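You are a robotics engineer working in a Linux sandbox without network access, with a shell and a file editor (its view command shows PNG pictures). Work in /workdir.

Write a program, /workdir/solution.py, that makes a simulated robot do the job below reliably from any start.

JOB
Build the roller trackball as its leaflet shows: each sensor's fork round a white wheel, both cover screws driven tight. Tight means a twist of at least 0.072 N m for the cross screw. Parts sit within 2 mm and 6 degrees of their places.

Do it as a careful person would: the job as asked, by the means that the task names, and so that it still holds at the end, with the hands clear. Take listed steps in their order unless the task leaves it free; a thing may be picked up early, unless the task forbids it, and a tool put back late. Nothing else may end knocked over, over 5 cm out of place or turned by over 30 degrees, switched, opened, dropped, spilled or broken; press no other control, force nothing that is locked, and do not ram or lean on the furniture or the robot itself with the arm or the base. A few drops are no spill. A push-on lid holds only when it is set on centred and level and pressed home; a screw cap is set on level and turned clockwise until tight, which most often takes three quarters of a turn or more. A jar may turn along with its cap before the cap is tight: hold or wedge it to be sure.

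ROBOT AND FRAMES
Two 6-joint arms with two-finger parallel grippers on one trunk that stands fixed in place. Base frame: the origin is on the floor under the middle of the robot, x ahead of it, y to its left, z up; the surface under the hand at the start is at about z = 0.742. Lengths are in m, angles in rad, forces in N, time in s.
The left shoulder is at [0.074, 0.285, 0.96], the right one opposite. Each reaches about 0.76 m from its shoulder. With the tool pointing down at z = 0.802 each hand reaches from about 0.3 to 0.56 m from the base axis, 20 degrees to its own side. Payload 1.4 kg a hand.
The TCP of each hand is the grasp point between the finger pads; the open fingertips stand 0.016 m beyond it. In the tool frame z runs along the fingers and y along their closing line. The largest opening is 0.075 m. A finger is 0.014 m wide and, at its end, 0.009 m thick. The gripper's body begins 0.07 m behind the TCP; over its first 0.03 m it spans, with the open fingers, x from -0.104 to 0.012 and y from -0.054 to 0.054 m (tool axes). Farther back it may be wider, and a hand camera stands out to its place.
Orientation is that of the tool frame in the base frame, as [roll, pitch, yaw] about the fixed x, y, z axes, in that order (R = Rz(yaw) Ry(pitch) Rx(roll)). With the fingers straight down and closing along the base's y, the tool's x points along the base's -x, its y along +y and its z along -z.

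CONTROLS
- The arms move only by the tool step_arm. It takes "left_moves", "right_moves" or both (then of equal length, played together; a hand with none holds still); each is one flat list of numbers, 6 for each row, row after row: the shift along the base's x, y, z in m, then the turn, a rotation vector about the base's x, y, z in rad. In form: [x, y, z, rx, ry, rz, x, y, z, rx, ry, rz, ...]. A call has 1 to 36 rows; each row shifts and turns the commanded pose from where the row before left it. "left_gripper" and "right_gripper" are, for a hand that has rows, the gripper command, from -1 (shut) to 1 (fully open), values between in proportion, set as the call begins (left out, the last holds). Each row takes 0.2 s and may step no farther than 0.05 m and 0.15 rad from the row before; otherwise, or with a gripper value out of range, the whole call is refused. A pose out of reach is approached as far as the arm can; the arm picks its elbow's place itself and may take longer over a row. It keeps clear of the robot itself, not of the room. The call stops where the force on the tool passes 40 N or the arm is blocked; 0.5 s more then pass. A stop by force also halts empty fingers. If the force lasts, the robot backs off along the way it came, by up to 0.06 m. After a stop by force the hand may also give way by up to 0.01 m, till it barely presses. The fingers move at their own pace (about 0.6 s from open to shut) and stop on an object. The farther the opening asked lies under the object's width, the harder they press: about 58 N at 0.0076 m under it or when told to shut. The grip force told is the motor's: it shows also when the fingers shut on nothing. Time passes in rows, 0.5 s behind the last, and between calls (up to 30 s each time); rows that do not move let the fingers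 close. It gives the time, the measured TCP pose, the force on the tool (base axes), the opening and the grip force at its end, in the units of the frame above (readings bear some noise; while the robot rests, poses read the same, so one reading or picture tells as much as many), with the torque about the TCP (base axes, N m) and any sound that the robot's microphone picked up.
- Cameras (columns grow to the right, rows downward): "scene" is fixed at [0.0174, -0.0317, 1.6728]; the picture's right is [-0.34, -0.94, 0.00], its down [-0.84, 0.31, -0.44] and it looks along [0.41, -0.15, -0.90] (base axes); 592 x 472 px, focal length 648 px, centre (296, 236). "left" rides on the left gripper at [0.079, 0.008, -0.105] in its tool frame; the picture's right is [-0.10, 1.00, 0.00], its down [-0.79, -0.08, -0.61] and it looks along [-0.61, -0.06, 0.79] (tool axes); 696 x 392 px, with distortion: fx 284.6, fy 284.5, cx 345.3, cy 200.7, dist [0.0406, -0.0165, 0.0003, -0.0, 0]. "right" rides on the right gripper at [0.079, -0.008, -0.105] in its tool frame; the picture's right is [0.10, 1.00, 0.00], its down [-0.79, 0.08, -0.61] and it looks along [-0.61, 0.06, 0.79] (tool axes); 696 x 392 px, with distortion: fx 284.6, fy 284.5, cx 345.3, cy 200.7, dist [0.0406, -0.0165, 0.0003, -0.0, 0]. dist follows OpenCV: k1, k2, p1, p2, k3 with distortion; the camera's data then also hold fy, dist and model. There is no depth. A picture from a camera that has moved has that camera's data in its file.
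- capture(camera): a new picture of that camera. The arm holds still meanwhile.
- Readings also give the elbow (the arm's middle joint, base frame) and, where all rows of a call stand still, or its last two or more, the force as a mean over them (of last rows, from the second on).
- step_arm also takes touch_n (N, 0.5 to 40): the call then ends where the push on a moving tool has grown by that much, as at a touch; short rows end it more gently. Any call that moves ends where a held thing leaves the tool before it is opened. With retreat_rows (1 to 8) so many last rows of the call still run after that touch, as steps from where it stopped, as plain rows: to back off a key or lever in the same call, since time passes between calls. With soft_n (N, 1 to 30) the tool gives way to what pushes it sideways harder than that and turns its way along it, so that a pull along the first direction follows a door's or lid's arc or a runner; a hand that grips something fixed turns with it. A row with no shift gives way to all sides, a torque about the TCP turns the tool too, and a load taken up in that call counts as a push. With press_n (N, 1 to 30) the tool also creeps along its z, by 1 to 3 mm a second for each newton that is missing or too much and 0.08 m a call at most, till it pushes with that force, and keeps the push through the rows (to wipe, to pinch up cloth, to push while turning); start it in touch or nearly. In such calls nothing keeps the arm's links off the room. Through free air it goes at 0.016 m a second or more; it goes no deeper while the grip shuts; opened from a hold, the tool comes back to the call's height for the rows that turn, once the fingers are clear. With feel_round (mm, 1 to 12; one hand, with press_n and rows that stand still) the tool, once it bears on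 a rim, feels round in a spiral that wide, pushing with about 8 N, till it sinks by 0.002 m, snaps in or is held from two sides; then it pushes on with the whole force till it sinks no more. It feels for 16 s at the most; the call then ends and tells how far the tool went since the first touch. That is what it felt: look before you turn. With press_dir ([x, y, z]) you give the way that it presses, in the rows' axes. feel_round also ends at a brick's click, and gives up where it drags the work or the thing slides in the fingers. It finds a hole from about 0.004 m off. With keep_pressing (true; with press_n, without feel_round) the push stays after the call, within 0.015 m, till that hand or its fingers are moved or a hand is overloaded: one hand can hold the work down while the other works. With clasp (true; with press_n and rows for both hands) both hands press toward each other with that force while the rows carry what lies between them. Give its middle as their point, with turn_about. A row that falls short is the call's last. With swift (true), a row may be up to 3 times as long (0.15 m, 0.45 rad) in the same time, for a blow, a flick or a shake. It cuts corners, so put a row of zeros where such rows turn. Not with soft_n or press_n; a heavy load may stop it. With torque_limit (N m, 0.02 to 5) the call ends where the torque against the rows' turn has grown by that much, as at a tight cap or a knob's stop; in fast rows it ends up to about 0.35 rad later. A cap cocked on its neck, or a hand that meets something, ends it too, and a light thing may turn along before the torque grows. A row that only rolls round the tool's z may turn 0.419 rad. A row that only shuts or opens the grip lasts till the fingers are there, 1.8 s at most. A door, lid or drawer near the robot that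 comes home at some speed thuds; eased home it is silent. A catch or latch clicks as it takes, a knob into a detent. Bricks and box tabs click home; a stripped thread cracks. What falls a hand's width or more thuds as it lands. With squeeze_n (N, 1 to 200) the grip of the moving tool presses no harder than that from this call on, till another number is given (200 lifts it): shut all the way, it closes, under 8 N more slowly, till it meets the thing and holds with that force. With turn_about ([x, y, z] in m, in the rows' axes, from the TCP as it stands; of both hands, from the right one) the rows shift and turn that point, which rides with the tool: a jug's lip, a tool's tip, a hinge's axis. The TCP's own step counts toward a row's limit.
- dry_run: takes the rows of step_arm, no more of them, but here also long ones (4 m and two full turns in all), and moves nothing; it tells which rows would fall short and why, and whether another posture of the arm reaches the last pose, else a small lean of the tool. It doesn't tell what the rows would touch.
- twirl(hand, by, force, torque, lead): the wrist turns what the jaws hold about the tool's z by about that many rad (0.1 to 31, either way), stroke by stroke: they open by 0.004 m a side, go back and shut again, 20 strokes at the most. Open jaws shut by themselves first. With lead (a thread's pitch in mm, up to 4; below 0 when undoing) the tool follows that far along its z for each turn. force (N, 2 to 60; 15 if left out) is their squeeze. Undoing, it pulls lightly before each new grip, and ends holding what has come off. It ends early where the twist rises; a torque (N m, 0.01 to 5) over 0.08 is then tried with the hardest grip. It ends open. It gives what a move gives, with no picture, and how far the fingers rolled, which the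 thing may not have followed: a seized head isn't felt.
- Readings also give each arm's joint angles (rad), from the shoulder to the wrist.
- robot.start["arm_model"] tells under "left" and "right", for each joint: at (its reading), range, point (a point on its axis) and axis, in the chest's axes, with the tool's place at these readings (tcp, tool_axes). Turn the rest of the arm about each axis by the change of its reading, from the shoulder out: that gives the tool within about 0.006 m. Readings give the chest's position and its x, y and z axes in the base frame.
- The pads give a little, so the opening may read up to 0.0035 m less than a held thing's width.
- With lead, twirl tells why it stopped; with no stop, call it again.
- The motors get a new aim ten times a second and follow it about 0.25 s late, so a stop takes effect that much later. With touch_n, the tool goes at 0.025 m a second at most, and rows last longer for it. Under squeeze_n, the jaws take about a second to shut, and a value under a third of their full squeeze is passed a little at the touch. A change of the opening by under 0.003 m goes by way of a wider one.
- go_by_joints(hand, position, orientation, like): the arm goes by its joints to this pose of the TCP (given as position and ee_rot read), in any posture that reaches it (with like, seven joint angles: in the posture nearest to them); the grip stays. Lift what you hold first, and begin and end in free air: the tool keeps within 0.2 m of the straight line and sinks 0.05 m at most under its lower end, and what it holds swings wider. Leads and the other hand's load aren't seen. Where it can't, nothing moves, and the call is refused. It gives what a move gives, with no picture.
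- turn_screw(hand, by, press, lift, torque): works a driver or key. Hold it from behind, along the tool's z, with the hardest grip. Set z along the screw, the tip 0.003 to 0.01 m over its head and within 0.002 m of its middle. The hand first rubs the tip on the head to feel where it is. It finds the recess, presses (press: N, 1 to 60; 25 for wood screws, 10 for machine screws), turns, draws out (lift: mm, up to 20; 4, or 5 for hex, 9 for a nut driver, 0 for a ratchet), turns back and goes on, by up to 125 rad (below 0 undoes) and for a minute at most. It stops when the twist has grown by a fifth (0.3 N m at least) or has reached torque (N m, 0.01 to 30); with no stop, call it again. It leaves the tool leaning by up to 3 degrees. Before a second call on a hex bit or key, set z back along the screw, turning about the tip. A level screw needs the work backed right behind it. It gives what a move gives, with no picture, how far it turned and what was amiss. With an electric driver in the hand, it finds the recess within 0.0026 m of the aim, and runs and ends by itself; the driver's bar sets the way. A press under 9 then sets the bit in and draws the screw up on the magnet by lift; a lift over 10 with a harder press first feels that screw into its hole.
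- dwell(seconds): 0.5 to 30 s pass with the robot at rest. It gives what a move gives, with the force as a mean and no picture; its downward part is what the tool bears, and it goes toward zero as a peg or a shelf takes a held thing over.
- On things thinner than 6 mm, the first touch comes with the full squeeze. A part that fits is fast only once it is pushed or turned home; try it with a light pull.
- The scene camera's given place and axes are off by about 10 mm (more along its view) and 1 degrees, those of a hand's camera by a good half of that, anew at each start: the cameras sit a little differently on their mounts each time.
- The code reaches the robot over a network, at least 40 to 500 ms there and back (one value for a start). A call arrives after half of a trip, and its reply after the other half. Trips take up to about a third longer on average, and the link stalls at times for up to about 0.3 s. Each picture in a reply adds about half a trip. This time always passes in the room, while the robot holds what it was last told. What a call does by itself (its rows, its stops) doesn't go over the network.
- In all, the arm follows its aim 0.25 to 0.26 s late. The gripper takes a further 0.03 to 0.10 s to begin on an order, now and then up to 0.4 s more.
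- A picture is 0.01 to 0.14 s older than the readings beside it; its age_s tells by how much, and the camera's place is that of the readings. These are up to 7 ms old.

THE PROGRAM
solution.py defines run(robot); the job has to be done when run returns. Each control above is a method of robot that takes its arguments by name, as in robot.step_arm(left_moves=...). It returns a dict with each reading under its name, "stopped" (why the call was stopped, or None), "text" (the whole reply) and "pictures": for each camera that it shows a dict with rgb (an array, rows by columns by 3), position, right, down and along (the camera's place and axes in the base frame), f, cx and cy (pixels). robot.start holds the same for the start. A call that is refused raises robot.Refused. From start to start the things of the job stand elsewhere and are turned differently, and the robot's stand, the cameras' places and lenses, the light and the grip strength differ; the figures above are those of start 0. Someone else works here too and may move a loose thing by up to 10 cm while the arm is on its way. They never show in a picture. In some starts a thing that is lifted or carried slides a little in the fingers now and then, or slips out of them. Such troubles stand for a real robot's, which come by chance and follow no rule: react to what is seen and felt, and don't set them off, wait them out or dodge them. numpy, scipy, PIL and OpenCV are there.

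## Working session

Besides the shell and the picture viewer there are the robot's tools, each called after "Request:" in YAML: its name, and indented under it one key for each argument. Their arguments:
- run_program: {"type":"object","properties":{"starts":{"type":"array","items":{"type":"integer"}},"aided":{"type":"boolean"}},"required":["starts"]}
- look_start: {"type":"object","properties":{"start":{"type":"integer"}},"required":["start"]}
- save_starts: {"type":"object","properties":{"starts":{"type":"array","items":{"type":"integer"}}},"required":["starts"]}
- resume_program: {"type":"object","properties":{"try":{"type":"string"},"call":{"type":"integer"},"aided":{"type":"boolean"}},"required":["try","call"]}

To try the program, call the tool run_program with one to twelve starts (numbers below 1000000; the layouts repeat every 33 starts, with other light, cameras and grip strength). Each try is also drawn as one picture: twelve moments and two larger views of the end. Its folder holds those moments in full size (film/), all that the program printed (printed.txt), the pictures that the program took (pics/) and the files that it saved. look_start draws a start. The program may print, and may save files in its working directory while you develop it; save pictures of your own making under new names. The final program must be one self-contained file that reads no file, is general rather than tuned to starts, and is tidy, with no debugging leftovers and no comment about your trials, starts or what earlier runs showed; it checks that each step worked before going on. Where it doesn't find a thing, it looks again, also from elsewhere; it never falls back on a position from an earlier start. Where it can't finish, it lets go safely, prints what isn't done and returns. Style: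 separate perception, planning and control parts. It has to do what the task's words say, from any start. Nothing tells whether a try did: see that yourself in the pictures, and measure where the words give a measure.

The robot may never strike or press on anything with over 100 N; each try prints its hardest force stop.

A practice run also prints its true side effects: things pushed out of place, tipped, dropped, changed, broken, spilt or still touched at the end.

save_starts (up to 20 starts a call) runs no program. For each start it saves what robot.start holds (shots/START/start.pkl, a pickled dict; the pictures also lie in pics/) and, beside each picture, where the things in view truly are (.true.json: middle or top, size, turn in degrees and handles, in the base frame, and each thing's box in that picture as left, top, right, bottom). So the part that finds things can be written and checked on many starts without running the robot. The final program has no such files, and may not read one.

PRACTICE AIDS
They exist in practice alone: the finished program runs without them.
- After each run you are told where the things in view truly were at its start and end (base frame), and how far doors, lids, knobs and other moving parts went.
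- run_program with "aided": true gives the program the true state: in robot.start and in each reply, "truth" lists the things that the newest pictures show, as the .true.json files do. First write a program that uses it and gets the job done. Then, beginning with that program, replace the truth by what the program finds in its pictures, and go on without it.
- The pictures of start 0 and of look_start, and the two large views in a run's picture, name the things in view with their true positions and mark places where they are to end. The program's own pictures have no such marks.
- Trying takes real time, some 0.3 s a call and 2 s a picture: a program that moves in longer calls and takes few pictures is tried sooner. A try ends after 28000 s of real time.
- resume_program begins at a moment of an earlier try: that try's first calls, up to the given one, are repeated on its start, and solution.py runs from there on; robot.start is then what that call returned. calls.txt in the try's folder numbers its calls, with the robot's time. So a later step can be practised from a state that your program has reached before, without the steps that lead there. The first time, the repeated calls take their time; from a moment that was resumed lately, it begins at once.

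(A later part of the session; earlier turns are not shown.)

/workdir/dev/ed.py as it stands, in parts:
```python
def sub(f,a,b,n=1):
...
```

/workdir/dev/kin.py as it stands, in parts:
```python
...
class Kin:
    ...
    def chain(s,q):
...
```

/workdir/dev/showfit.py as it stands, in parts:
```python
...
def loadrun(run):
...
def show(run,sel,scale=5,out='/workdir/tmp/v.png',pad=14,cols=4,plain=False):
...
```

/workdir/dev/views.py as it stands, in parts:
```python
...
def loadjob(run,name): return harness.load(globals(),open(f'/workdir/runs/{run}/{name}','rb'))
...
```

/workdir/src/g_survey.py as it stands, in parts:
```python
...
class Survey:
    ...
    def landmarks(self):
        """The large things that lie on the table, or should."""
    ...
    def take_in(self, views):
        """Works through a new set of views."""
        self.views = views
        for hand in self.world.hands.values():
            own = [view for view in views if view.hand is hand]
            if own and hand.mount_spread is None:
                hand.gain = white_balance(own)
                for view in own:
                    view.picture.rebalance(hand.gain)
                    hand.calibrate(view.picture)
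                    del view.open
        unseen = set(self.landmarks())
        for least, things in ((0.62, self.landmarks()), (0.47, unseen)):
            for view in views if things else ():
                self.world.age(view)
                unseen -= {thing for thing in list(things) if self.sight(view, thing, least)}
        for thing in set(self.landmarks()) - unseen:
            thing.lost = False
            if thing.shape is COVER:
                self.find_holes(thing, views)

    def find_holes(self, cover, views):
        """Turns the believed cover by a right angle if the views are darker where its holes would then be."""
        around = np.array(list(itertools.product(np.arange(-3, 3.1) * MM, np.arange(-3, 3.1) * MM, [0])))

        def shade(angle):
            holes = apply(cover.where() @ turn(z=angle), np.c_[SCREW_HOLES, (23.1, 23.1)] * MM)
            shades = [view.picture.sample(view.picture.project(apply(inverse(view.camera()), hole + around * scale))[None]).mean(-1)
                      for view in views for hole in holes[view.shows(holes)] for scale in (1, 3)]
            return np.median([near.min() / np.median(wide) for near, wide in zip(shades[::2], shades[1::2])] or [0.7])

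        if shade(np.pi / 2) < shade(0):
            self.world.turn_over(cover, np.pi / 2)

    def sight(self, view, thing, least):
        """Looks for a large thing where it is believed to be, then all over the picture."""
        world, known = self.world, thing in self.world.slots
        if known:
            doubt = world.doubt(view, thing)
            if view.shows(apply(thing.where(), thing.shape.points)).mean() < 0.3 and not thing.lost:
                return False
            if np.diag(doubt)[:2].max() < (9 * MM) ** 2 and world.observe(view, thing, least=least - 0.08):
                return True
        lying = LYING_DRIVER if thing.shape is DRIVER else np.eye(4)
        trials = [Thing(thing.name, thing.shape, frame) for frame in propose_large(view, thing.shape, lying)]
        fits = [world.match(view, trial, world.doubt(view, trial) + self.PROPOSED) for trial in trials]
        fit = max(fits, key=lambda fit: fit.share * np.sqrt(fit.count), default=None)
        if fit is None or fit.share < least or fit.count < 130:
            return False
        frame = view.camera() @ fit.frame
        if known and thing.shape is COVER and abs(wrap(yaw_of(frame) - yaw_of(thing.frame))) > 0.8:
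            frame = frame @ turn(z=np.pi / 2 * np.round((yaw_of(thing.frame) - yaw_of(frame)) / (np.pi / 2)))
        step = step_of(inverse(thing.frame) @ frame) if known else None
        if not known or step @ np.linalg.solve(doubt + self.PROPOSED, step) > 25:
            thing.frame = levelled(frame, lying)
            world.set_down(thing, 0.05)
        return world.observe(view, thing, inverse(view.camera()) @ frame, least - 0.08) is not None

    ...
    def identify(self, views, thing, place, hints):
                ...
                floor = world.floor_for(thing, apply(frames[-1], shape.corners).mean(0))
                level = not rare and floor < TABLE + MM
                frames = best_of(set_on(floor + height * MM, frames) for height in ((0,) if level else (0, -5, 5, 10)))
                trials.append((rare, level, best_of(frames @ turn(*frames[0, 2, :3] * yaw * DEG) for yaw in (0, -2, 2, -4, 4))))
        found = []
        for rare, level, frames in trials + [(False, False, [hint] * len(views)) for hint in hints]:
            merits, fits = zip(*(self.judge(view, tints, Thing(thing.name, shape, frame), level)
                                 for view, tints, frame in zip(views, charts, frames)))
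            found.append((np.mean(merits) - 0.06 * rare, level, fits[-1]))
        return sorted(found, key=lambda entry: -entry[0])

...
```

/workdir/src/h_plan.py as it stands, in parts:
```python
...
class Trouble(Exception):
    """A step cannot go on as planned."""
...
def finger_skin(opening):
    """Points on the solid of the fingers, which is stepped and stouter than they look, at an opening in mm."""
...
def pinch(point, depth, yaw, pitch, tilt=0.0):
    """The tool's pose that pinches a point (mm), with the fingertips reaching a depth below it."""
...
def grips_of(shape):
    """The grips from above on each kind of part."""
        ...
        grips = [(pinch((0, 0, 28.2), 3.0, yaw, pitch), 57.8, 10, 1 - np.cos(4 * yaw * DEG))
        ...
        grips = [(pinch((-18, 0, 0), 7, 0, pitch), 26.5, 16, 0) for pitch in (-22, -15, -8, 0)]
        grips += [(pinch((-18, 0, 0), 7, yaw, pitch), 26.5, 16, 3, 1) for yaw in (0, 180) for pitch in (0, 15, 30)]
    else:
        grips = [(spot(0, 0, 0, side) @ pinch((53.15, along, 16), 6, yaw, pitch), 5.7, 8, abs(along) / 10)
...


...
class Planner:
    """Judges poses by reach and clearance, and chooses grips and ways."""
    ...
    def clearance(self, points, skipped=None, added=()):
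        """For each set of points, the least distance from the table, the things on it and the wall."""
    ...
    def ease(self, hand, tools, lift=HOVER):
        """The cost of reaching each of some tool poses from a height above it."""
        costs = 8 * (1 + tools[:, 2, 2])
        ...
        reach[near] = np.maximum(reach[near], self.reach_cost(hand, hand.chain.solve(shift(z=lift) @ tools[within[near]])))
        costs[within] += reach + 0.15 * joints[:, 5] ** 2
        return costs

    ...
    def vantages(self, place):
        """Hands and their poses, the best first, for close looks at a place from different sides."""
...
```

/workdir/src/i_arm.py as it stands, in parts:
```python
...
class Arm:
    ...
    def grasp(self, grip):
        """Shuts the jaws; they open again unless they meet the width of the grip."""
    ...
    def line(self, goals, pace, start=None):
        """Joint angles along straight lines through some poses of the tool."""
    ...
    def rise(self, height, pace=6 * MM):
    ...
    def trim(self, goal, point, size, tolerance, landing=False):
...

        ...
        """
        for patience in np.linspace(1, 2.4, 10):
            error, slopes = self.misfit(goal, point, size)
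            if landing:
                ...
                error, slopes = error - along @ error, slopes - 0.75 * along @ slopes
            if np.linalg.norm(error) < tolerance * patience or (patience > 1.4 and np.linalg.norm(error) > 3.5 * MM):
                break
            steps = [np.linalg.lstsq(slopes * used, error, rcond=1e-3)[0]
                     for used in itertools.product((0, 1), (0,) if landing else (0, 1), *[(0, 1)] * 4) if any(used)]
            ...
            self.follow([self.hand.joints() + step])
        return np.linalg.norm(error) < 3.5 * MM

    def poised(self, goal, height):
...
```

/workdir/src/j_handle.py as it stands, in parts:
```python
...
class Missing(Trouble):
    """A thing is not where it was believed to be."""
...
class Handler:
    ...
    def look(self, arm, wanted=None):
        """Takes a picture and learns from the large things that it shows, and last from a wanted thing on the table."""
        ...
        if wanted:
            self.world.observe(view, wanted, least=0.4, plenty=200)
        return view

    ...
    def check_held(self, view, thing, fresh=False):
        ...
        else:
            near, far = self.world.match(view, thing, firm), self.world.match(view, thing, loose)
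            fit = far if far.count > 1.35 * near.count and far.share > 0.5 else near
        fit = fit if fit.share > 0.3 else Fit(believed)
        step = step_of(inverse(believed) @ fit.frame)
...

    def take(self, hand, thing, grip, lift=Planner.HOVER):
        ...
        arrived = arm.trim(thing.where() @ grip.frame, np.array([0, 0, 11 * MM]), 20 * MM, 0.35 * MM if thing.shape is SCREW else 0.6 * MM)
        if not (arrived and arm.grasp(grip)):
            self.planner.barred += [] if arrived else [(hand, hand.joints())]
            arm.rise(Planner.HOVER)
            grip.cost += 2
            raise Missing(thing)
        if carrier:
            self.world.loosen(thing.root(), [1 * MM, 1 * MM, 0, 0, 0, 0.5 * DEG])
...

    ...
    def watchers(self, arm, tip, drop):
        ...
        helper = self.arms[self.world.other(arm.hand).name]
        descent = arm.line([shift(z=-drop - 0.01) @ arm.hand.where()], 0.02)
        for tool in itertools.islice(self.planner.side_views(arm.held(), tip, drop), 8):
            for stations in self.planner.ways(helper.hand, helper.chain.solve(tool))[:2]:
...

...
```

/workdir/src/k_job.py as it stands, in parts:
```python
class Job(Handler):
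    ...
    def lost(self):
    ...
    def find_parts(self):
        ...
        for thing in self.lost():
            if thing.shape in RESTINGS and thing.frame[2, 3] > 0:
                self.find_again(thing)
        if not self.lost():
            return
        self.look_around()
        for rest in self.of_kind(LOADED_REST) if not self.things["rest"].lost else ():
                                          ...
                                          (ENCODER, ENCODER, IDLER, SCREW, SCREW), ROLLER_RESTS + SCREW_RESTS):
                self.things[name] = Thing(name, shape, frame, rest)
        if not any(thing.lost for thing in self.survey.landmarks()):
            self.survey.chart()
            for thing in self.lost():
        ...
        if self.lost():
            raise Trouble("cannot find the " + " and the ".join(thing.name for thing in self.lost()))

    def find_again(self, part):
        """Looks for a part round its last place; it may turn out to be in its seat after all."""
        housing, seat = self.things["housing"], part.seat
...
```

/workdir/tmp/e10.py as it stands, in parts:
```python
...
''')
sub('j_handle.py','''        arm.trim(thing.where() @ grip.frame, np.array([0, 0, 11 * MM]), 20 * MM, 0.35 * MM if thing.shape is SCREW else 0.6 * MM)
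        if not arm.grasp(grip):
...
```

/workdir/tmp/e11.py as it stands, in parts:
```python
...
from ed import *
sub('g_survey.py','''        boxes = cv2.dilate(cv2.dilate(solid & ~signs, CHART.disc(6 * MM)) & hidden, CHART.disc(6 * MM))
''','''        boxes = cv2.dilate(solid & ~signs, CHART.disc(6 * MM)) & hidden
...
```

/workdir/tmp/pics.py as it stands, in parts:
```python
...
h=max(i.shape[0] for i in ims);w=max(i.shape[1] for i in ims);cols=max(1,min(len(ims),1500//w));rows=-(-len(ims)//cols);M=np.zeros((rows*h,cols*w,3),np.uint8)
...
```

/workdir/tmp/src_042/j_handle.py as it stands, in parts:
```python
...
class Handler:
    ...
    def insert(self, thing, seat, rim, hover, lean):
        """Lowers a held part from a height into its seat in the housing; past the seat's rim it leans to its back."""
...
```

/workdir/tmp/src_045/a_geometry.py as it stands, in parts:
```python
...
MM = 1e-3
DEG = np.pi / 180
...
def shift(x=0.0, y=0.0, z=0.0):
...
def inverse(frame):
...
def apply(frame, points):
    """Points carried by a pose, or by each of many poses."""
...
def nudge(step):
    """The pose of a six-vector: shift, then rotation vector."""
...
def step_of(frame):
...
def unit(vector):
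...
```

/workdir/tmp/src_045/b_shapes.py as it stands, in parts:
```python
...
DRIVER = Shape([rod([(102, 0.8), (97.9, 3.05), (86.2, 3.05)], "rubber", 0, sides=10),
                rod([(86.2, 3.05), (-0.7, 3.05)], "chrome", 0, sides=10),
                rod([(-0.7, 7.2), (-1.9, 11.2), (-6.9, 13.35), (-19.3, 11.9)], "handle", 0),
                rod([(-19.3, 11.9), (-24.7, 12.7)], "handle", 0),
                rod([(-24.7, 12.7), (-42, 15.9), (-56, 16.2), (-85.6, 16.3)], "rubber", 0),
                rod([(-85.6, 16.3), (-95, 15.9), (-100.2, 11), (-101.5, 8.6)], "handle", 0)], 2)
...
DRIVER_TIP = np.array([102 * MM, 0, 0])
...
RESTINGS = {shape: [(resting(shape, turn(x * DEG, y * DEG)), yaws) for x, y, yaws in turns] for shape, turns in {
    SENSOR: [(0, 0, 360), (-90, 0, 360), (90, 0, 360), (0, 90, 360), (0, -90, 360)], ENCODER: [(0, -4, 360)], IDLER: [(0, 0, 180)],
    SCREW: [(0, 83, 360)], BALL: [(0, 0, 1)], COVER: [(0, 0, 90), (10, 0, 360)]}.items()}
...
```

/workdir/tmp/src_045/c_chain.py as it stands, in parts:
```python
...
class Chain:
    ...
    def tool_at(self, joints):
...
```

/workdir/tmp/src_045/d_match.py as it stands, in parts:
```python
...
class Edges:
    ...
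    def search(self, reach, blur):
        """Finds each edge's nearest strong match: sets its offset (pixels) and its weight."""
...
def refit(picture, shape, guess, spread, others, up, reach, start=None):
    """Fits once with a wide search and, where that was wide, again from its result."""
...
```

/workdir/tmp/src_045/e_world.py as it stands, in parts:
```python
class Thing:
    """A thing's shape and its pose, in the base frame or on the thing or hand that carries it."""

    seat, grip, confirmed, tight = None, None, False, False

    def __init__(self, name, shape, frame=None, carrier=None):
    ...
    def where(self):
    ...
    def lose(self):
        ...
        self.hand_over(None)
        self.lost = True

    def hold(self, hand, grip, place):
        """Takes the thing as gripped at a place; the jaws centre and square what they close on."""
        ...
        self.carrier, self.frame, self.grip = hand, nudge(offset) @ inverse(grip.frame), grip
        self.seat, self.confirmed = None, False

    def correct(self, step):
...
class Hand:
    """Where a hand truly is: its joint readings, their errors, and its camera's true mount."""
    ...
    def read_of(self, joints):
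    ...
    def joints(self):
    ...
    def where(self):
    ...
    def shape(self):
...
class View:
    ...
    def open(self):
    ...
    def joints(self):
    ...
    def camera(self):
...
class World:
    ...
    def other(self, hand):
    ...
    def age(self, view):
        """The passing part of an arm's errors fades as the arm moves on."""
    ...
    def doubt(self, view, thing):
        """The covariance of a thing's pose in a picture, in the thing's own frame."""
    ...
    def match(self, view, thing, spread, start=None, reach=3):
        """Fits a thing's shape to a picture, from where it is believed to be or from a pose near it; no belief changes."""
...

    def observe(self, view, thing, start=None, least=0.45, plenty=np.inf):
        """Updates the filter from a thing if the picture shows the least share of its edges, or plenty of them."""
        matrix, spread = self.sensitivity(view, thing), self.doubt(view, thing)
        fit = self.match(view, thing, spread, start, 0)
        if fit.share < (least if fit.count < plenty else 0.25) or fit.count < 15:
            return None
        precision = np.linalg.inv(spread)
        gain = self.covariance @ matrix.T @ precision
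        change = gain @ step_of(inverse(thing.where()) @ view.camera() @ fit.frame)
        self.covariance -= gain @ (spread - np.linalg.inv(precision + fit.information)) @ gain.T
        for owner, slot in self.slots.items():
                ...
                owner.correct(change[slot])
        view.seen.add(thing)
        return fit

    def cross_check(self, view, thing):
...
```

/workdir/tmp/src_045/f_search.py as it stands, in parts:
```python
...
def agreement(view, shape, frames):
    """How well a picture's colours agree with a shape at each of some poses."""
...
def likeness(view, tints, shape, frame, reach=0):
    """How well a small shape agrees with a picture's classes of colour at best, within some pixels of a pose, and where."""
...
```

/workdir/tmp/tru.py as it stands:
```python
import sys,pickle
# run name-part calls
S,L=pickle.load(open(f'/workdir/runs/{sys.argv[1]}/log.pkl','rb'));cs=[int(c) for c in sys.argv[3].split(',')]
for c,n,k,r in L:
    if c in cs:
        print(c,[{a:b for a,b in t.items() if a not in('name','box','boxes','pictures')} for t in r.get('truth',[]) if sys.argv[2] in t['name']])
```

```bash
cd /workdir; awk '/#763 STROKE/,/#794 STROKE/' runs/046_start145/trace.txt | cut -c1-330 | sed 1d; awk '/#815 STROKE/,/#838 STROKE/' runs/046_start145/trace.txt | sed 1d | cut -c1-200 | grep -v move1; python tmp/tru.py 046_start145 housing 721,782,829 | cut -c1-140
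```

```text
  #764 r move6 err [-0.3 0.2 -2.5 -0.3 0.4 0.1] at [253.6 -49.5 943.8]
  #765 r move24 err [0.4 1.2 0.3 0.0 0.0 -0.2] at [254.6 -47.8 944.2]
  #766 held screwdriver 0.44 n154 | 0.44 n153
  #767 r move1 err [-1.1 0.4 0.3 0.1 -0.0 0.0] at [252.4 -47.6 944.5]
  #768 r move1 err [-0.1 0.6 -0.0 0.0 0.0 0.4] at [252.8 -47.3 944.4]
  #769 r move1 err [0.1 -0.4 0.3 -0.2 -0.2 -0.3] at [253.  -48.1 944.7]
  #770 r move1 err [-0.1 0.5 -0.1 0.1 0.1 0.2] at [252.2 -46.8 944.6]
  #779 r move1 err [0.1 0.1 0.5 0.2 -0.1 -0.5] at [252.9 -48.4 939.8]
  #779 STROKE False aimed [0.7 2.  5.1] -2[-0.8 -0.2 1.1] -5[-0.8 -0.4 -0.1] 18[ 0.2 0. -0. ] 23[ 0.8 0.1 -0. ] 23[ 1.2 -0.2 -0. ] 24[ 1.3 -0.8 -0.2] 24[ 1.6 -1.5 -0.1] 22[ 1. -2.5 -0.2] -11[ 1.4 -1.9 0.6] head [ 41. -41.  51.] open 28.7 [(0.78, 13.0), (0.783, -116.0)]
  #780 r move6 err [-0.1 0.1 0.9 0.2 -0.1 0.1] at [253.1 -48.  947. ]
  #781 r move24 err [-0.5 0.2 0.6 -0.0 -0.1 -0.2] at [253.1 -47.4 947.5]
  #782 held screwdriver 0.23 n78 | 0.39 n134
  #783 r move1 err [-0.2 0.4 -0.1 0.1 0.1 -0.1] at [252.2 -46.5 947.5]
  #784 r move1 err [-0.4 0.1 0.1 -0.0 0.0 -0.2] at [252.3 -46.9 947.6]
  #787 r move1 err [-0.3 0.2 0.4 0.1 -0.1 0.1] at [251.5 -47.3 934.6]
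  #787 STROKE False aimed [1.5 2.7 8.3] -3[-1.3 -1.2 0.7] -7[-3.1 -3.8 -4.8] -3[-3.2 -3.4 -4.4] head [ 41. -41.  51.] open 28.7 [(0.78, 13.0), (0.783, -116.0)]
  #788 r move4 err [-0.1 -0.9 -1.1 -0.2 0.2 -0.0] at [251.5 -48.1 946.7]
  #789 r move5 err [-0.4 0.7 0.6 0.2 0.0 0.2] at [250.4 -50.1 946.7]
  #790 held screwdriver 0.20 n70 | 0.36 n125
  #791 r move1 err [0.2 -0.3 0.2 0.0 -0.0 0.0] at [251.3 -51.1 946.9]
  #794 r move1 err [-0.7 0.4 0.4 0.0 -0.0 0.2] at [249.9 -51.2 934.5]
  #794 STROKE False aimed [1.3 2.6 7.6] -2[-1.2 -1.  0.7] -4[-3.5 -3.5 -5.1] -2[-4.2 -3.1 -4.7] head [ 41. -41.  51.] open 28.7 [(0.78, 13.0), (0.783, -116.0)]
  #816 r move4 err [0.3 1.0 0.9 0.2 -0.1 -0.0] at [248.4 -52.  948.9]
  #817 r move4 err [0.0 1.7 -0.0 0.0 -0.0 0.2] at [253.1 -50.8 946. ]
  #818 held screwdriver 0.22 n76 | 0.38 n129
  #819 r move5 err [-1.1 -0.5 0.1 -0.2 0.1 0.2] at [252.  -51.3 966.2]
  #821 r move3 err [-0.3 1.0 -0.4 0.2 -0.1 0.0] at [250.9 -50.6 961.7]
  #824 obs housing ok 1.00 n74 [0.2 -0.5 0.1 -0.1 -0.0 -0.0]
  #825 obs housing ok 0.72 n578 [-0.4 -0.3 -0.5 -0.1 0.1 0.0]
  #824 held screwdriver 0.25 n86 | 0.25 n87
  #825 obs screwdriver FAIL 0.12 n12 [-2.1 3.5 0.1 -0.0 -0.3 -1.6]
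  #825 SIDE screwdriver FAIL in tool [0.0 0.0 0.0 0.0 0.0 0.0] vs housing [0.0 -0.0 0.0 0.0 -0.0 0.0]
  #826 r move4 err [-0.8 -1.1 -0.9 -0.0 0.1 0.1] at [250.6 -52.6 945.1]
  #827 obs housing ok 1.00 n86 [0.1 -0.6 0.1 -0.1 -0.0 -0.0]
  #828 obs housing ok 0.72 n576 [0.0 0.0 -0.1 -0.0 0.0 -0.0]
  #827 held screwdriver 0.25 n85 | 0.26 n91
  #828 obs screwdriver FAIL 0.18 n23 [1.1 -1.5 0.0 -0.0 -0.1 -2.8]
  #828 SIDE screwdriver FAIL in tool [0.0 0.0 0.0 0.0 0.0 0.0] vs housing [0.0 0.0 -0.0 0.0 -0.0 0.0]
  #838 STROKE False aimed [0.9 1.9 6.5] -3[-1.7 -1. -0.6] -5[-3.4 -3.8 -5.3] -4[-3.3 -3.7 -4.9] head [ 41. -41.  51.] open 28.7 [(0.78, 13.0), (0.783, -116.0)]
721 [{'centre': [0.301, -0.074, 0.762], 'size': [0.112, 0.112, 0.041], 'yaw': -155.0, 'tilt': 0, 'foot_top_z': [0.742, 0.783]}]
782 [{'centre': [0.301, -0.074, 0.762], 'size': [0.112, 0.112, 0.041], 'yaw': -155.0, 'tilt': 0, 'foot_top_z': [0.742, 0.783]}]
829 [{'centre': [0.301, -0.074, 0.762], 'size': [0.112, 0.112, 0.041], 'yaw': -155.0, 'tilt': 0, 'foot_top_z': [0.742, 0.783]}]
```

```bash
cd /workdir; python - <<'E'
import sys;sys.path.insert(0,'/workdir/dev')
from showfit import *
show('046_start145',[('screwdriver',766),('screwdriver',782),('screwdriver',824),('screwdriver',825)],scale=2,plain=False)
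E
grep -h "held screwdriver" runs/046_start{147,152,158,159,162,164}/trace.txt | awk '{print $4}' | sort | uniq -c | awk '{printf "%s:%s ",$2,$1}'; echo; grep "held screwdriver.*->" runs/046_start{147,152,158,159,162,164}/trace.txt | awk -F'046_start' '{print $2}' | sed 's/trace.txt://;s/held screwdriver//' | awk '$2!="" && substr($2,2)+0>500' | head -20
```

```text
0.17:1 0.20:1 0.21:2 0.25:1 0.26:3 0.27:1 0.28:3 0.30:5 0.31:2 0.32:2 0.33:3 0.34:1 0.35:2 0.36:4 0.37:8 0.38:12 0.39:12 0.40:8 0.41:17 0.42:15 0.43:11 0.44:12 0.45:9 0.46:9 0.47:18 0.48:11 0.49:10 0.50:9 0.51:2 0.52:8 0.53:7 0.54:4 0.55:6 0.56:1 0.57:7 0.58:7 0.59:7 0.60:5 0.61:2 0.62:3 0.64:3 0.65:2 0.66:1 0.68:1 
147/  #504  0.54 n177 | 0.57 n185 -> [0.5 0.1 -0.3 -0.4 0.4 0.1]
147/  #510  0.58 n196 | 0.58 n196 -> [0.2 -0.0 0.0 0.0 0.3 -0.0]
147/  #753  0.39 n133 | 0.38 n131 -> [0.6 0.0 -0.2 0.0 0.1 -0.0]
147/  #816  0.57 n192 | 0.57 n192 -> [0.3 -0.1 0.7 -0.1 -0.2 -0.0]
147/  #1012  0.54 n132 | 0.63 n148 -> [0.1 -0.0 -0.5 -0.0 0.2 -0.1]
152/  #581  0.39 n120 | 0.43 n130 -> [-0.4 -0.0 -0.2 0.3 0.1 -0.1]
152/  #702  0.39 n117 | 0.42 n128 -> [-0.6 -0.0 -0.3 0.2 0.1 -0.1]
152/  #750  0.35 n107 | 0.38 n118 -> [0.8 0.0 0.6 0.1 -0.1 -0.0]
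152/  #992  0.41 n125 | 0.42 n124 -> [0.0 -0.1 -0.2 -0.0 0.0 -0.0]
158/  #544  0.44 n156 | 0.44 n157 -> [0.2 0.0 0.1 -0.4 0.3 0.1]
158/  #550  0.49 n174 | 0.50 n176 -> [0.0 -0.0 0.0 -0.1 0.0 0.0]
158/  #708  0.52 n176 | 0.52 n176 -> [0.3 0.0 -0.0 -0.2 0.3 0.0]
158/  #963  0.48 n133 | 0.55 n149 -> [0.1 -0.1 -0.4 0.0 0.1 -0.3]
159/  #518  0.38 n137 | 0.43 n153 -> [0.3 0.0 -0.1 -0.4 0.4 0.1]
159/  #524  0.43 n157 | 0.44 n158 -> [0.2 0.0 -0.1 0.0 0.0 -0.0]
159/  #668  0.42 n133 | 0.45 n144 -> [0.2 0.0 -0.2 -0.0 0.3 0.0]
159/  #941  0.53 n150 | 0.61 n169 -> [0.2 0.0 -0.5 -0.0 0.2 -0.1]
162/  #503  0.59 n202 | 0.61 n209 -> [-0.0 0.1 0.2 -0.6 -0.2 0.2]
162/  #509  0.55 n187 | 0.55 n191 -> [-0.1 0.0 0.2 -0.0 -0.1 0.0]
162/  #642  0.36 n125 | 0.57 n186 -> [-3.0 0.1 -2.3 -0.1 0.8 -0.1]
```

View /workdir/tmp/v.png

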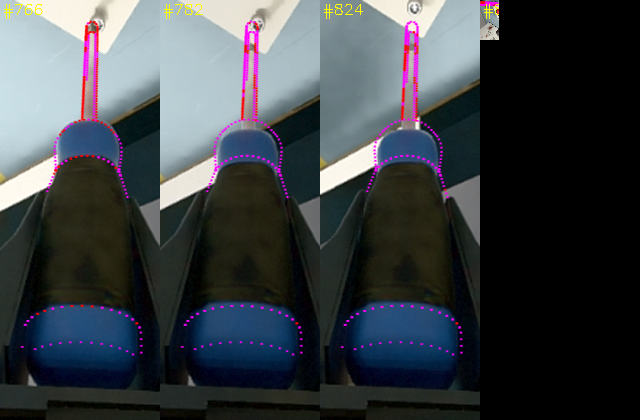

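```bash
cd /workdir; cat > tmp/t95.py <<'E'
import sys,time;sys.path.insert(0,'/workdir/dev')
from showfit import *
six=lambda v:(v/np.array([MM]*3+[DEG]*3)).round(1).tolist()
def starts(spread,shape,count=3):
    size=np.r_[np.ones(3),np.full(3,np.ptp(shape.corners,axis=0).max()/3)]
    values,vectors=np.linalg.eigh(spread*np.outer(size,size))
    return [nudge(k*np.sqrt(values[i])*vectors[:,i]/size) for i in range(6-count,6) for k in (-1.2,-0.6,0.6,1.2)]+[np.eye(4)]
for run in sys.argv[1:]:
    F,pic,bodies,L=loadrun(run);held={int(l.split()[0][1:]) for l in open(f'/workdir/runs/{run}/trace.txt') if ' held screwdriver' in l}
    F=[f for f in F if f['name']=='screwdriver' and f['call'] in held and f['hand']=='right' and np.ndim(f['spread'])==2 and f['call']<850];t=time.time();n=0
    for f in F:
        p=pic(f);B=bodies(f);g=f['guess']
        near=refit(p,DRIVER,g,f['spread']/25,B,f['up'],3)
        if near.share>0.42: continue
        n+=1
        far=max((refit(p,DRIVER,g,f['spread'],B,f['up'],3,g@s) for s in starts(f['spread'],DRIVER)),key=lambda x:x.count)
        if far.count>1.2*near.count: print(run[-3:],f['call'],f'{near.share:.2f} n{near.count:.0f} | {far.share:.2f} n{far.count:.0f} tip',((apply(far.frame,DRIVER_TIP)-apply(g,DRIVER_TIP))/MM).round(1),six(step_of(inverse(g)@far.frame)))
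    print(run,len(F),n,f'{(time.time()-t)/max(n,1):.1f}s')
E
python tmp/t95.py 046_start145 046_start147 046_start152 046_start158 046_start159 046_start162 046_start164
```

```text
145 718 0.35 n121 | 0.42 n145 tip [-0.8  3.5  2.8] [-1.2, -1.2, -0.1, -0.1, 0.2, -1.8]
145 782 0.24 n82 | 0.41 n142 tip [-0.6  7.1  7.9] [-0.7, -4.1, 0.1, 0.0, -0.1, -3.6]
145 790 0.22 n75 | 0.41 n139 tip [-0.5  7.   7.9] [-0.6, -4.2, 0.1, -0.0, -0.2, -3.6]
145 797 0.23 n80 | 0.41 n140 tip [-0.6  6.9  8.3] [-0.3, -4.5, 0.1, 0.0, -0.1, -3.6]
145 804 0.23 n79 | 0.43 n149 tip [-0.4  6.9  8.2] [-0.3, -4.4, 0.2, 0.0, -0.2, -3.5]
145 811 0.21 n72 | 0.39 n133 tip [-0.4  7.2  7.7] [-0.8, -4.0, 0.1, -0.1, -0.2, -3.7]
145 818 0.22 n76 | 0.41 n139 tip [-0.2  6.9  8.1] [-0.4, -4.4, 0.2, 0.0, -0.3, -3.5]
145 824 0.25 n86 | 0.44 n150 tip [-0.4  6.9  8.1] [-0.4, -4.4, 0.1, -0.0, -0.2, -3.5]
145 827 0.24 n83 | 0.43 n148 tip [-0.4  7.   7.8] [-0.6, -4.2, 0.1, -0.1, -0.2, -3.6]
145 841 0.22 n74 | 0.38 n129 tip [-0.2  6.9  8.1] [-0.4, -4.4, 0.2, -0.0, -0.3, -3.5]
046_start145 29 10 1.0s
046_start147 22 1 3.0s
152 433 0.31 n107 | 0.42 n144 tip [  2.4  -8.2 -10.7] [0.5, 4.8, 0.3, 0.0, -0.4, 5.0]
152 436 0.21 n70 | 0.33 n113 tip [ 1.2 -2.7 -0.5] [2.1, 1.1, 0.4, 0.1, -0.3, 0.5]
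152 465 0.25 n87 | 0.31 n106 tip [-0.5 -1.3 -0.3] [0.9, -1.3, -0.2, -0.0, 0.2, 1.3]
152 477 0.38 n113 | 0.48 n166 tip [-0.4 -1.5 -0.7] [0.9, -1.5, -0.2, 0.0, 0.2, 1.6]
152 525 0.22 n65 | 0.42 n125 tip [-0.6  2.5  5.6] [1.0, -3.7, -0.1, 0.0, 0.0, -1.4]
152 533 0.33 n97 | 0.41 n122 tip [-0.6  2.4  5.5] [1.0, -3.6, -0.1, 0.0, 0.0, -1.3]
152 540 0.34 n103 | 0.41 n124 tip [-0.7  2.5  5.6] [1.1, -3.7, -0.1, 0.0, 0.1, -1.3]
152 546 0.16 n48 | 0.33 n101 tip [-0.8  2.3  5.7] [1.3, -3.9, -0.1, -0.1, 0.1, -1.2]
152 549 0.25 n73 | 0.36 n108 tip [-1.2 -1.3  0.6] [1.4, -1.7, -0.4, 0.0, 0.5, 1.0]
152 565 0.36 n107 | 0.44 n131 tip [-0.8 -1.3  0.1] [1.1, -1.2, -0.3, 0.1, 0.3, 1.0]
152 686 0.29 n88 | 0.35 n106 tip [-0.7 -1.4  0.2] [1.2, -1.3, -0.3, 0.0, 0.3, 1.1]
046_start152 38 34 0.8s
046_start158 27 6 1.3s
159 550 0.35 n112 | 0.43 n135 tip [ 0.4 -3.7 -1.8] [1.9, 0.0, -0.0, -0.0, -0.0, 2.1]
159 570 0.35 n111 | 0.43 n137 tip [ 0.3 -3.7 -1.7] [1.9, -0.1, -0.0, 0.0, -0.0, 2.0]
159 589 0.33 n105 | 0.41 n129 tip [ 0.4 -3.9 -1.8] [2.0, 0.0, 0.0, 0.0, -0.0, 2.1]
159 610 0.35 n112 | 0.43 n135 tip [ 0.5 -3.9 -1.9] [2.0, 0.1, 0.0, -0.0, -0.1, 2.2]
046_start159 30 17 0.9s
162 439 0.26 n85 | 0.53 n171 tip [-4.7  0.9  0.8] [-0.2, -1.4, -1.5, 0.0, 1.7, -0.1]
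162 642 0.36 n124 | 0.58 n187 tip [ 0.2  2.6 -1.7] [-3.1, -1.7, -0.0, -0.1, -0.1, 0.8]
162 843 0.40 n109 | 0.51 n136 tip [-0.9 -2.8 -1.4] [1.6, -2.8, -0.7, 0.1, 0.2, 3.1]
046_start162 32 6 1.2s
164 485 0.26 n90 | 0.55 n187 tip [-4.  -0.2 -0.6] [-0.3, 0.6, -1.4, -0.1, 1.5, -0.2]
164 831 0.32 n99 | 0.46 n140 tip [-0.3  4.4  4.9] [-0.5, -3.5, 0.0, -0.0, -0.1, -1.7]
164 838 0.31 n93 | 0.47 n142 tip [-0.4  4.3  5. ] [-0.4, -3.8, 0.0, -0.1, -0.1, -1.6]
164 846 0.29 n89 | 0.44 n135 tip [-0.3  4.5  4.6] [-0.8, -3.3, 0.0, -0.1, -0.1, -1.7]
046_start164 32 4 1.7s
```

```bash
cd /workdir; python tmp/tru.py 046_start160 screwdriver 404,419,422,425,428,431,434,440,443 | cut -c1-150 | grep centre | sed -n '1p;$p'; grep -E "^  #4(1[3-9]|[234][0-9]) obs screwdriver" runs/046_start160/trace.txt | cut -c1-90; python tmp/pics.py 046_start160 431,434,442 0.66; python - <<'E'
import sys;sys.path.insert(0,'/workdir/dev')
from views import *
job=loadjob('046_start160','stuck.pkl');d=job.things['screwdriver'];h=job.things['housing']
print(step_of(d.where())/np.array([MM]*3+[DEG]*3),step_of(h.where())/np.array([MM]*3+[DEG]*3),step_of(job.driver_place)/np.array([MM]*3+[DEG]*3))
P=job.planner
for g in grips_of(DRIVER):
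    t=d.where()@g.frame
    print([round(float(P.ease(hd,t[None])[0]),1) for hd in job.world.hands.values()],round(float(P.clearance(apply(t,finger_skin(round(g.opening/MM))),d))/MM,1),end=' | ')
E
```

```text
404 [{'centre': [0.285, 0.101, 0.757], 'size': [0.204, 0.034, 0.031], 'yaw': -4.0, 'tilt': 0, 'foot_top_z': [0.742, 0.773], 'handles': [[0.228, 0.104,
443 [{'centre': [0.306, 0.048, 0.75], 'size': [0.204, 0.034, 0.031], 'yaw': 17.0, 'tilt': 173, 'foot_top_z': [0.722, 0.777], 'handles': [[0.253, 0.032
  #420 obs screwdriver FAIL 0.03 n7 [-2.3 2.3 4.6 0.2 0.3 0.2]
  #423 obs screwdriver FAIL 0.03 n13 [0.9 -0.1 -1.6 -0.0 0.0 -0.0]
  #426 obs screwdriver FAIL 0.12 n21 [-0.7 0.1 1.9 0.1 -1.0 0.1]
  #429 obs screwdriver FAIL 0.07 n21 [0.6 -0.2 -1.0 -0.0 0.2 -0.0]
  #432 obs screwdriver FAIL 0.03 n10 [0.3 -0.1 -0.7 -0.0 0.3 -0.0]
  #435 obs screwdriver FAIL 0.01 n1 [0.4 -0.1 -0.6 0.0 -0.2 0.0]
  #440 obs screwdriver FAIL 0.08 n18 [-1.3 -0.6 1.3 0.0 0.1 -0.1]
  #440 obs screwdriver ok 0.70 n217 [0.0 -0.1 -0.3 -0.0 0.0 -0.0]
  #443 obs screwdriver ok 0.61 n150 [0.2 -0.2 -0.1 -0.0 -0.3 0.0]
[295.2   45.14 755.72  -0.55   3.72  16.56] [332.55 -23.53 742.11  -0.02   0.17  12.76] [273.85  97.03 753.81   0.18   3.49  -5.02]
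[0.9, inf] -11.3 | [0.5, 0.7] -11.4 | [0.3, 0.2] -11.5 | [0.8, 1.1] -11.3 | [0.8, 1.1] -11.3 | [inf, inf] -11.1 | [inf, inf] -11.4 | [3.5, inf] -11.3 | [inf, inf] -11.5 | Traceback (most recent call last):
  File "/workdir/tmp/pics.py", line 11, in <module>
    h=max(i.shape[0] for i in ims);w=max(i.shape[1] for i in ims);cols=max(1,min(len(ims),1500//w));rows=-(-len(ims)//cols);M=np.zeros((rows*h,cols*w,3),np.uint8)
ValueError: max() iterable argument is empty
```

View /workdir/tmp/v.png

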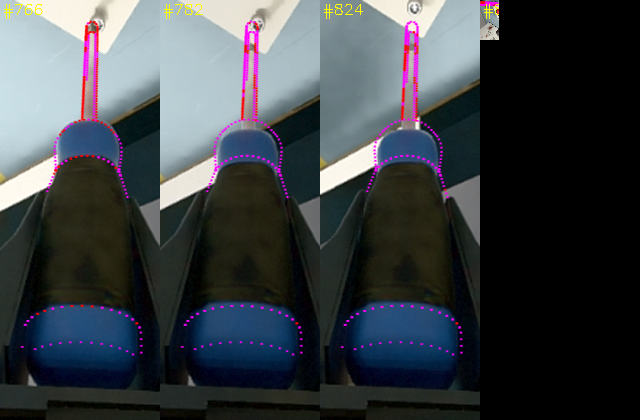

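```bash
cd /workdir; cp -r src tmp/src_046; cat dev/ed.py; grep -n "def inverse" -A8 src/a_geometry.py; grep -n "def nudge" -A6 src/a_geometry.py; cat > tmp/e1.py <<'E'
import sys;sys.path.insert(0,'/workdir/dev')
from ed import *
# trim: keep on after a chance miss
sub('i_arm','''        for patience in np.linspace(1, 2.4, 10):
            error, slopes''','''        errors = []
        for patience in np.arange(1, 6, 0.16):
            error, slopes''')
sub('i_arm','''            if np.linalg.norm(error) < tolerance * patience or (patience > 1.4 and np.linalg.norm(error) > 3.5 * MM):
                break
''','''            errors.append(error)
            if np.linalg.norm(error) < tolerance * patience:
                return True
            if len(errors) > 3 and np.min(errors[-3:] @ unit(error)) > 3 * MM:
                break
''')
sub('i_arm','''        return np.linalg.norm(error) < 3.5 * MM
''','''        return False
''')
# a nearly straight elbow is imprecise
sub('h_plan','''        costs[within] += reach + 0.15 * joints[:, 5] ** 2
''','''        stretch = np.clip(1.15 - hand.read_of(joints)[:, 2], 0, 0.4) / 0.28
        costs[within] += reach + stretch ** 2 + 0.15 * joints[:, 5] ** 2
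''')
sub('h_plan','''"""The cost of reaching each of some tool poses from a height above it."""''','''"""The cost of reaching each of some tool poses from a height above it; a stretched arm is less exact."""''')
sub('h_plan','''        grips += [(pinch((-18, 0, 0), 7, yaw, pitch), 26.5, 16, 3, 1) for yaw in (0, 180) for pitch in (0, 15, 30)]
''','''        grips += [(pinch((along, 0, 0), depth, yaw, pitch, tilt), width, 10, 3 + abs(along + 30) / 20, 1)
                  for along, depth, width in ((-18, 7, 26.5), (-55, 8, 32.4), (-82, 8, 32.6), (14, 5, 6.1), (45, 4, 6.1))
                  for yaw in (0, 180) for pitch in (-15, 0, 15, 30) for tilt in (0, -25, 25)]
''')
# weak fits may only confirm
sub('e_world','''        """Updates the filter from a thing if the picture shows the least share of its edges, or plenty of them."""''',
'''        """Updates the filter from a thing if the picture shows the least share of its edges, or plenty just where expected."""''')
sub('e_world','''        if fit.share < (least if fit.count < plenty else 0.25) or fit.count < 15:
            return None
''','''        step = step_of(inverse(thing.where()) @ view.camera() @ fit.frame)
        if fit.share < (0.25 if fit.count > plenty and np.linalg.norm(step[:3]) < 4 * MM else least) or fit.count < 15:
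            return None
''')
sub('e_world','''        change = gain @ step_of(inverse(thing.where()) @ view.camera() @ fit.frame)
''','''        change = gain @ step
''')
sub('e_world','''        view.seen.add(thing)
''','''        view.seen.add(thing)
        view.hand.anchored = True
''')
sub('e_world','''    lost = False

    def __init__(self, name, start):''','''    lost = anchored = False

    def __init__(self, name, start):''')
sub('e_world','''    def observe(self, view''','''    def search(self, view, thing, spread):
        """The best of the fits from starts that are spread out in the ways in which a thing's pose is most in doubt."""
        size = np.repeat([1, np.ptp(thing.shape.corners, axis=0).max() / 3], 3)
        values, vectors = np.linalg.eigh(spread * np.outer(size, size))
        steps = [share * np.sqrt(values[k]) * vectors[:, k] / size for k in (3, 4, 5) for share in (-1.2, -0.6, 0.6, 1.2)]
        starts = [None] + [inverse(view.camera()) @ thing.where() @ nudge(step) for step in steps]
        return max((self.match(view, thing, spread, start) for start in starts), key=lambda fit: fit.count)

    def observe(self, view''')
sub('j_handle','least=0.4, plenty=200','least=0.4, plenty=120')
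sub('j_handle','''            near, far = self.world.match(view, thing, firm), self.world.match(view, thing, loose)
            fit = far if far.count > 1.35 * near.count and far.share > 0.5 else near
''','''            near = self.world.match(view, thing, firm)
            far = (self.world.match if near.share > 0.45 else self.world.search)(view, thing, loose)
            fit = far if far.count > 1.35 * near.count and far.share > (0.33 if thing.shape is DRIVER else 0.5) else near
''')
sub('j_handle','''        descent = arm.line([shift(z=-drop - 0.01) @ arm.hand.where()], 0.02)
''','''        descent = arm.line([shift(y=np.sign(helper.chain.base[1]) * 0.01, z=-drop - 0.012) @ arm.hand.where()], 0.02)
''')
sub('j_handle','''        if not (arrived and arm.grasp(grip)):
            self.planner.barred += [] if arrived else [(hand, hand.joints())]
            arm.rise(Planner.HOVER)
            grip.cost += 2
            raise Missing(thing)
''','''        if not (arrived and arm.grasp(grip)):
            self.planner.barred += [] if arrived else [(hand, hand.joints())]
            arm.rise(Planner.HOVER)
            grip.cost += 2
            raise Missing(thing) if arrived or carrier is None else Trouble(f"something keeps the hand from the {thing.name}")
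''')
# a part that is still on the rest
sub('e_world','''    seat, grip, confirmed, tight = None, None, False, False
''','''    seat, cradle, grip, confirmed, tight, losses = None, None, None, False, False, 0
''')
sub('e_world','''        self.lost = True

    def hold''','''        self.lost, self.losses = True, self.losses + 1

    def hold''')
sub('e_world','''        self.seat, self.confirmed = None, False
''','''        self.seat, self.cradle, self.confirmed = None, None, False
''')
sub('k_job','''                self.things[name] = Thing(name, shape, frame, rest)
''','''                self.things[name] = Thing(name, shape, frame, rest)
                self.things[name].cradle = frame
''')
sub('k_job','''            if thing.shape in RESTINGS and thing.frame[2, 3] > 0:
                self.find_again(thing)
        if not self.lost():
            return
''','''            if thing.shape in RESTINGS and thing.frame[2, 3] > 0 and not self.find_on_rest(thing):
                self.find_again(thing)
        if not self.lost() and all(hand.anchored for hand in self.world.hands.values()):
            return
''')
sub('k_job','''    def find_again(self, part):''','''    def find_on_rest(self, part):
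        """Looks whether a lost part that has not been taken yet is on the rest after all."""
        rest, scores = self.things["rest"], []
        if part.cradle is None or rest.lost:
            return False
        for arm in itertools.islice(self.vantages((rest.where() @ part.cradle)[:3, 3]), 2):
            view = self.look(arm, rest)
            if rest in view.seen:
                scores.append(likeness(view, view.tints, part.shape, inverse(view.camera()) @ rest.where() @ part.cradle, 2)[0])
        if np.mean(scores or 0) > 0.55 + 0.03 * part.losses:
            part.carrier, part.frame, part.lost = rest, part.cradle, False
        return not part.lost

    def find_again(self, part):''')
sub('k_job','''" and the ".join(thing.name for thing in self.lost()))
''','''" and the ".join(thing.name for thing in self.lost()))
        if not all(hand.anchored for hand in self.world.hands.values()):
            raise Trouble("one of the hands has not seen any of the parts")
''')
# anchor an arm by colours
sub('g_survey','''            for view in views if things else ():
                self.world.age(view)
''','''            for view in views if things else ():
                if not view.hand.anchored and not view.hand.errors.any():
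                    self.orient([other for other in views if other.hand is view.hand])
                self.world.age(view)
''')
sub('g_survey','''    def find_holes(self''','''    def orient(self, views):
        """Takes, as a first guess at an arm's errors, those that make its pictures agree best in colour with the things found."""
        hand, things = views[0].hand, [thing for thing in self.landmarks() if thing in self.world.slots]
        chance, mean, spread = np.random.default_rng(0), np.zeros(6), np.diag(Hand.LASTING ** 2)
        for _ in range(10 if things else 0):
            tries = chance.multivariate_normal(mean, spread, 500)
            merits = -0.01 * np.sum((tries / Hand.LASTING) ** 2, axis=1)
            for view in views:
                moves = view.camera() @ inverse(hand.chain.tool_at(view.joints() + tries) @ hand.mount)
                merits += sum(agreement(view, thing.shape, moves @ thing.where()) for thing in things)
            best = tries[np.argsort(-merits)[:50]]
            mean, spread = best.mean(0), 1.5 * np.cov(best.T)
        hand.errors[:6] = mean

    def find_holes(self''')
sub('g_survey','''        fit = max(fits, key=lambda fit: fit.share * np.sqrt(fit.count), default=None)
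        if fit is None or fit.share < least or fit.count < 130:
            return False
''','''        if not fits:
            return False
        fit, trial = max(zip(fits, trials), key=lambda entry: entry[0].share * np.sqrt(entry[0].count))
        for _ in range(2):
            if 0.3 < fit.share < 0.7:
                fit = max(fit, world.match(view, trial, world.doubt(view, trial) + 2 * self.PROPOSED, fit.frame, 5), key=lambda fit: fit.count)
        if fit.share < least or fit.count < 130:
            return False
''')
# two views have to agree on where a part is
sub('g_survey','''            found.append((np.mean(merits) - 0.06 * rare, level, fits[-1]))
''','''            middles = apply(cameras @ np.array([fit.frame for fit in fits]), shape.corners).mean(1)
            discord = np.clip(np.linalg.norm(middles[0] - middles[-1]) / (80 * MM) - 0.1, 0, 0.2)
            found.append((np.mean(merits) - 0.06 * rare - discord, level, fits[-1]))
''')
E
python tmp/e1.py && python tmp/surv.py none 046_start155 046_start158 046_start152 046_start147 046_start145 | cut -c1-330
```

```text
def sub(f,a,b,n=1):
    f='/workdir/src/'+f if '/' not in f else f
    s=open(f).read();assert s.count(a)==n,(f,a,s.count(a));open(f,'w').write(s.replace(a,b))
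def between(f,a,b,new):
    f='/workdir/src/'+f if '/' not in f else f
    s=open(f).read();i=s.index(a);j=s.index(b,i) if b else len(s);open(f,'w').write(s[:i]+new+s[j:])
def app(f,new): open('/workdir/src/'+f if '/' not in f else f,'a').write(new)
67:def inverse(frame):
68-    return pose(-frame[:3, :3].T @ frame[:3, 3], frame[:3, :3].T)
69-
70-
71-def apply(frame, points):
72-    """Points carried by a pose, or by each of many poses."""
73-    offset = frame[:3, 3] if frame.ndim == 2 else frame[..., None, :3, 3]
74-    return np.asarray(points) @ np.swapaxes(frame[..., :3, :3], -1, -2) + offset
75-
77:def nudge(step):
78-    """The pose of a six-vector: shift, then rotation vector."""
79-    return pose(step[:3], rotation(step[3:6]))
80-
81-
82-def step_of(frame):
83-    return np.r_[frame[:3, 3], turn_of(frame)]Traceback (most recent call last):
  File "/workdir/tmp/e1.py", line 4, in <module>
    sub('i_arm','''        for patience in np.linspace(1, 2.4, 10):
    ~~~^^^^^^^^^^^^^^^^^^^^^^^^^^^^^^^^^^^^^^^^^^^^^^^^^^^^^^^^^^^^
                error, slopes''','''        errors = []
                ^^^^^^^^^^^^^^^^^^^^^^^^^^^^^^^^^^^^^^^
            for patience in np.arange(1, 6, 0.16):
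            ^^^^^^^^^^^^^^^^^^^^^^^^^^^^^^^^^^^^^^
                error, slopes''')
                ^^^^^^^^^^^^^^^^^
  File "/workdir/dev/ed.py", line 3, in sub
    s=open(f).read();assert s.count(a)==n,(f,a,s.count(a));open(f,'w').write(s.replace(a,b))
      ~~~~^^^
FileNotFoundError: [Errno 2] No such file or directory: '/workdir/src/i_arm'
```

```bash
cd /workdir; sed -i "s#f='/workdir/src/'+f if '/' not in f else f#f='/workdir/src/'+f.removesuffix('.py')+'.py' if '/' not in f else f#" dev/ed.py; sed -i 's/view.camera() @ inverse(hand.chain.tool_at(view.joints() + tries) @ hand.mount)/view.camera() @ np.linalg.inv(hand.chain.tool_at(view.joints() + tries) @ hand.mount)/' tmp/e1.py; python tmp/e1.py && (python tmp/surv.py none 046_start155 046_start158 046_start152 046_start147 046_start145 046_start146 | cut -c1-330 > tmp/o1.txt & python tmp/surv.py none 046_start150 046_start159 046_start160 046_start162 046_start163 046_start164 | cut -c1-330; wait; cat tmp/o1.txt)
```

```text
046_start150 65s lost [] ['ch', 'chr', 'cr', 'r', 'chr', 'chs', 'cs', 'chrs', 'cr'] {'left': (True, [-21, 7, -1, 69, -15, -14]), 'right': (True, [10, 5, -1, 23, -1, -57])}
046_start159 56s lost [] ['ch', 'chr', 'cr', 'r', 'chr', 'chs', 'chs', 'chrs', 'r'] {'left': (True, [1, 25, -28, 43, -12, -8]), 'right': (True, [-5, -2, 4, 38, 33, 6])}
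046_start160 64s lost [] ['ch', 'ch', 'r', 'r', 'chr', 'chs', 'chrs', 'chrs', 'r'] {'left': (True, [24, 4, -4, 33, 15, -43]), 'right': (True, [-7, 0, 9, 58, 24, -4])}
046_start162 64s lost [] ['h', 'chr', 'cr', 'cr', 'chr', 'h', 'hs', 'chrs', 'cr'] {'left': (True, [-12, 9, -6, 55, 5, -38]), 'right': (True, [-6, -2, 2, 22, -24, -3])}
046_start163 56s lost [] ['ch', 'chr', 'r', 'r', 'chrs', 'chs', 'chs', 'chrs', 'r'] {'left': (True, [15, 7, -11, 12, 18, 37]), 'right': (True, [-25, 1, 2, 31, -10, 44])}
046_start164 58s lost [] ['ch', 'chr', 'r', 'r', 'chrs', 'chs', 'chs', 'chrs', 'r'] {'left': (True, [17, 14, -15, 3, -7, -7]), 'right': (True, [-17, 1, 3, 33, 17, 10])}
046_start155 76s lost [] ['c', 'chr', 'r', 'r', 'chrs', 'chs', 'cs', 'ch', ''] {'left': (True, [-76, 33, -38, 118, -29, -22]), 'right': (True, [29, -15, 8, -51, -27, 21])}
046_start158 73s lost [] ['ch', 'chr', 'r', 'r', 'chr', 'chr', 'cs', 'chs', ''] {'left': (True, [6, -11, -2, -17, 18, 6]), 'right': (True, [-22, 7, -11, 0, -43, -1])}
046_start152 77s lost [] ['ch', 'chr', 'r', 'r', 'chr', 'chs', '', 'hr', ''] {'left': (True, [46, -31, 16, -17, 49, 69]), 'right': (True, [-25, 14, -7, 68, -6, 55])}
046_start147 62s lost [] ['ch', 'chr', 'chr', 'hr', 'chrs', 'chs', 'chs', 'chs', 'hr'] {'left': (True, [3, 11, -24, -6, 4, 4]), 'right': (True, [-10, 0, -9, 2, 0, -23])}
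046_start145 58s lost [] ['ch', 'chr', 'r', 'r', 'chr', 'ch', 'chrs', 'hrs', 'r'] {'left': (True, [-6, 4, -7, 14, 21, -25]), 'right': (True, [2, -2, -2, -25, -33, -7])}
046_start146 45s lost [] ['chs', 'chrs', 'r', 'r', 'chrs', 'chs', 'chs', 'chrs', 'hr'] {'left': (True, [-3, -3, 4, 4, -13, 19]), 'right': (True, [-3, 7, -9, 31, 20, 60])}
```

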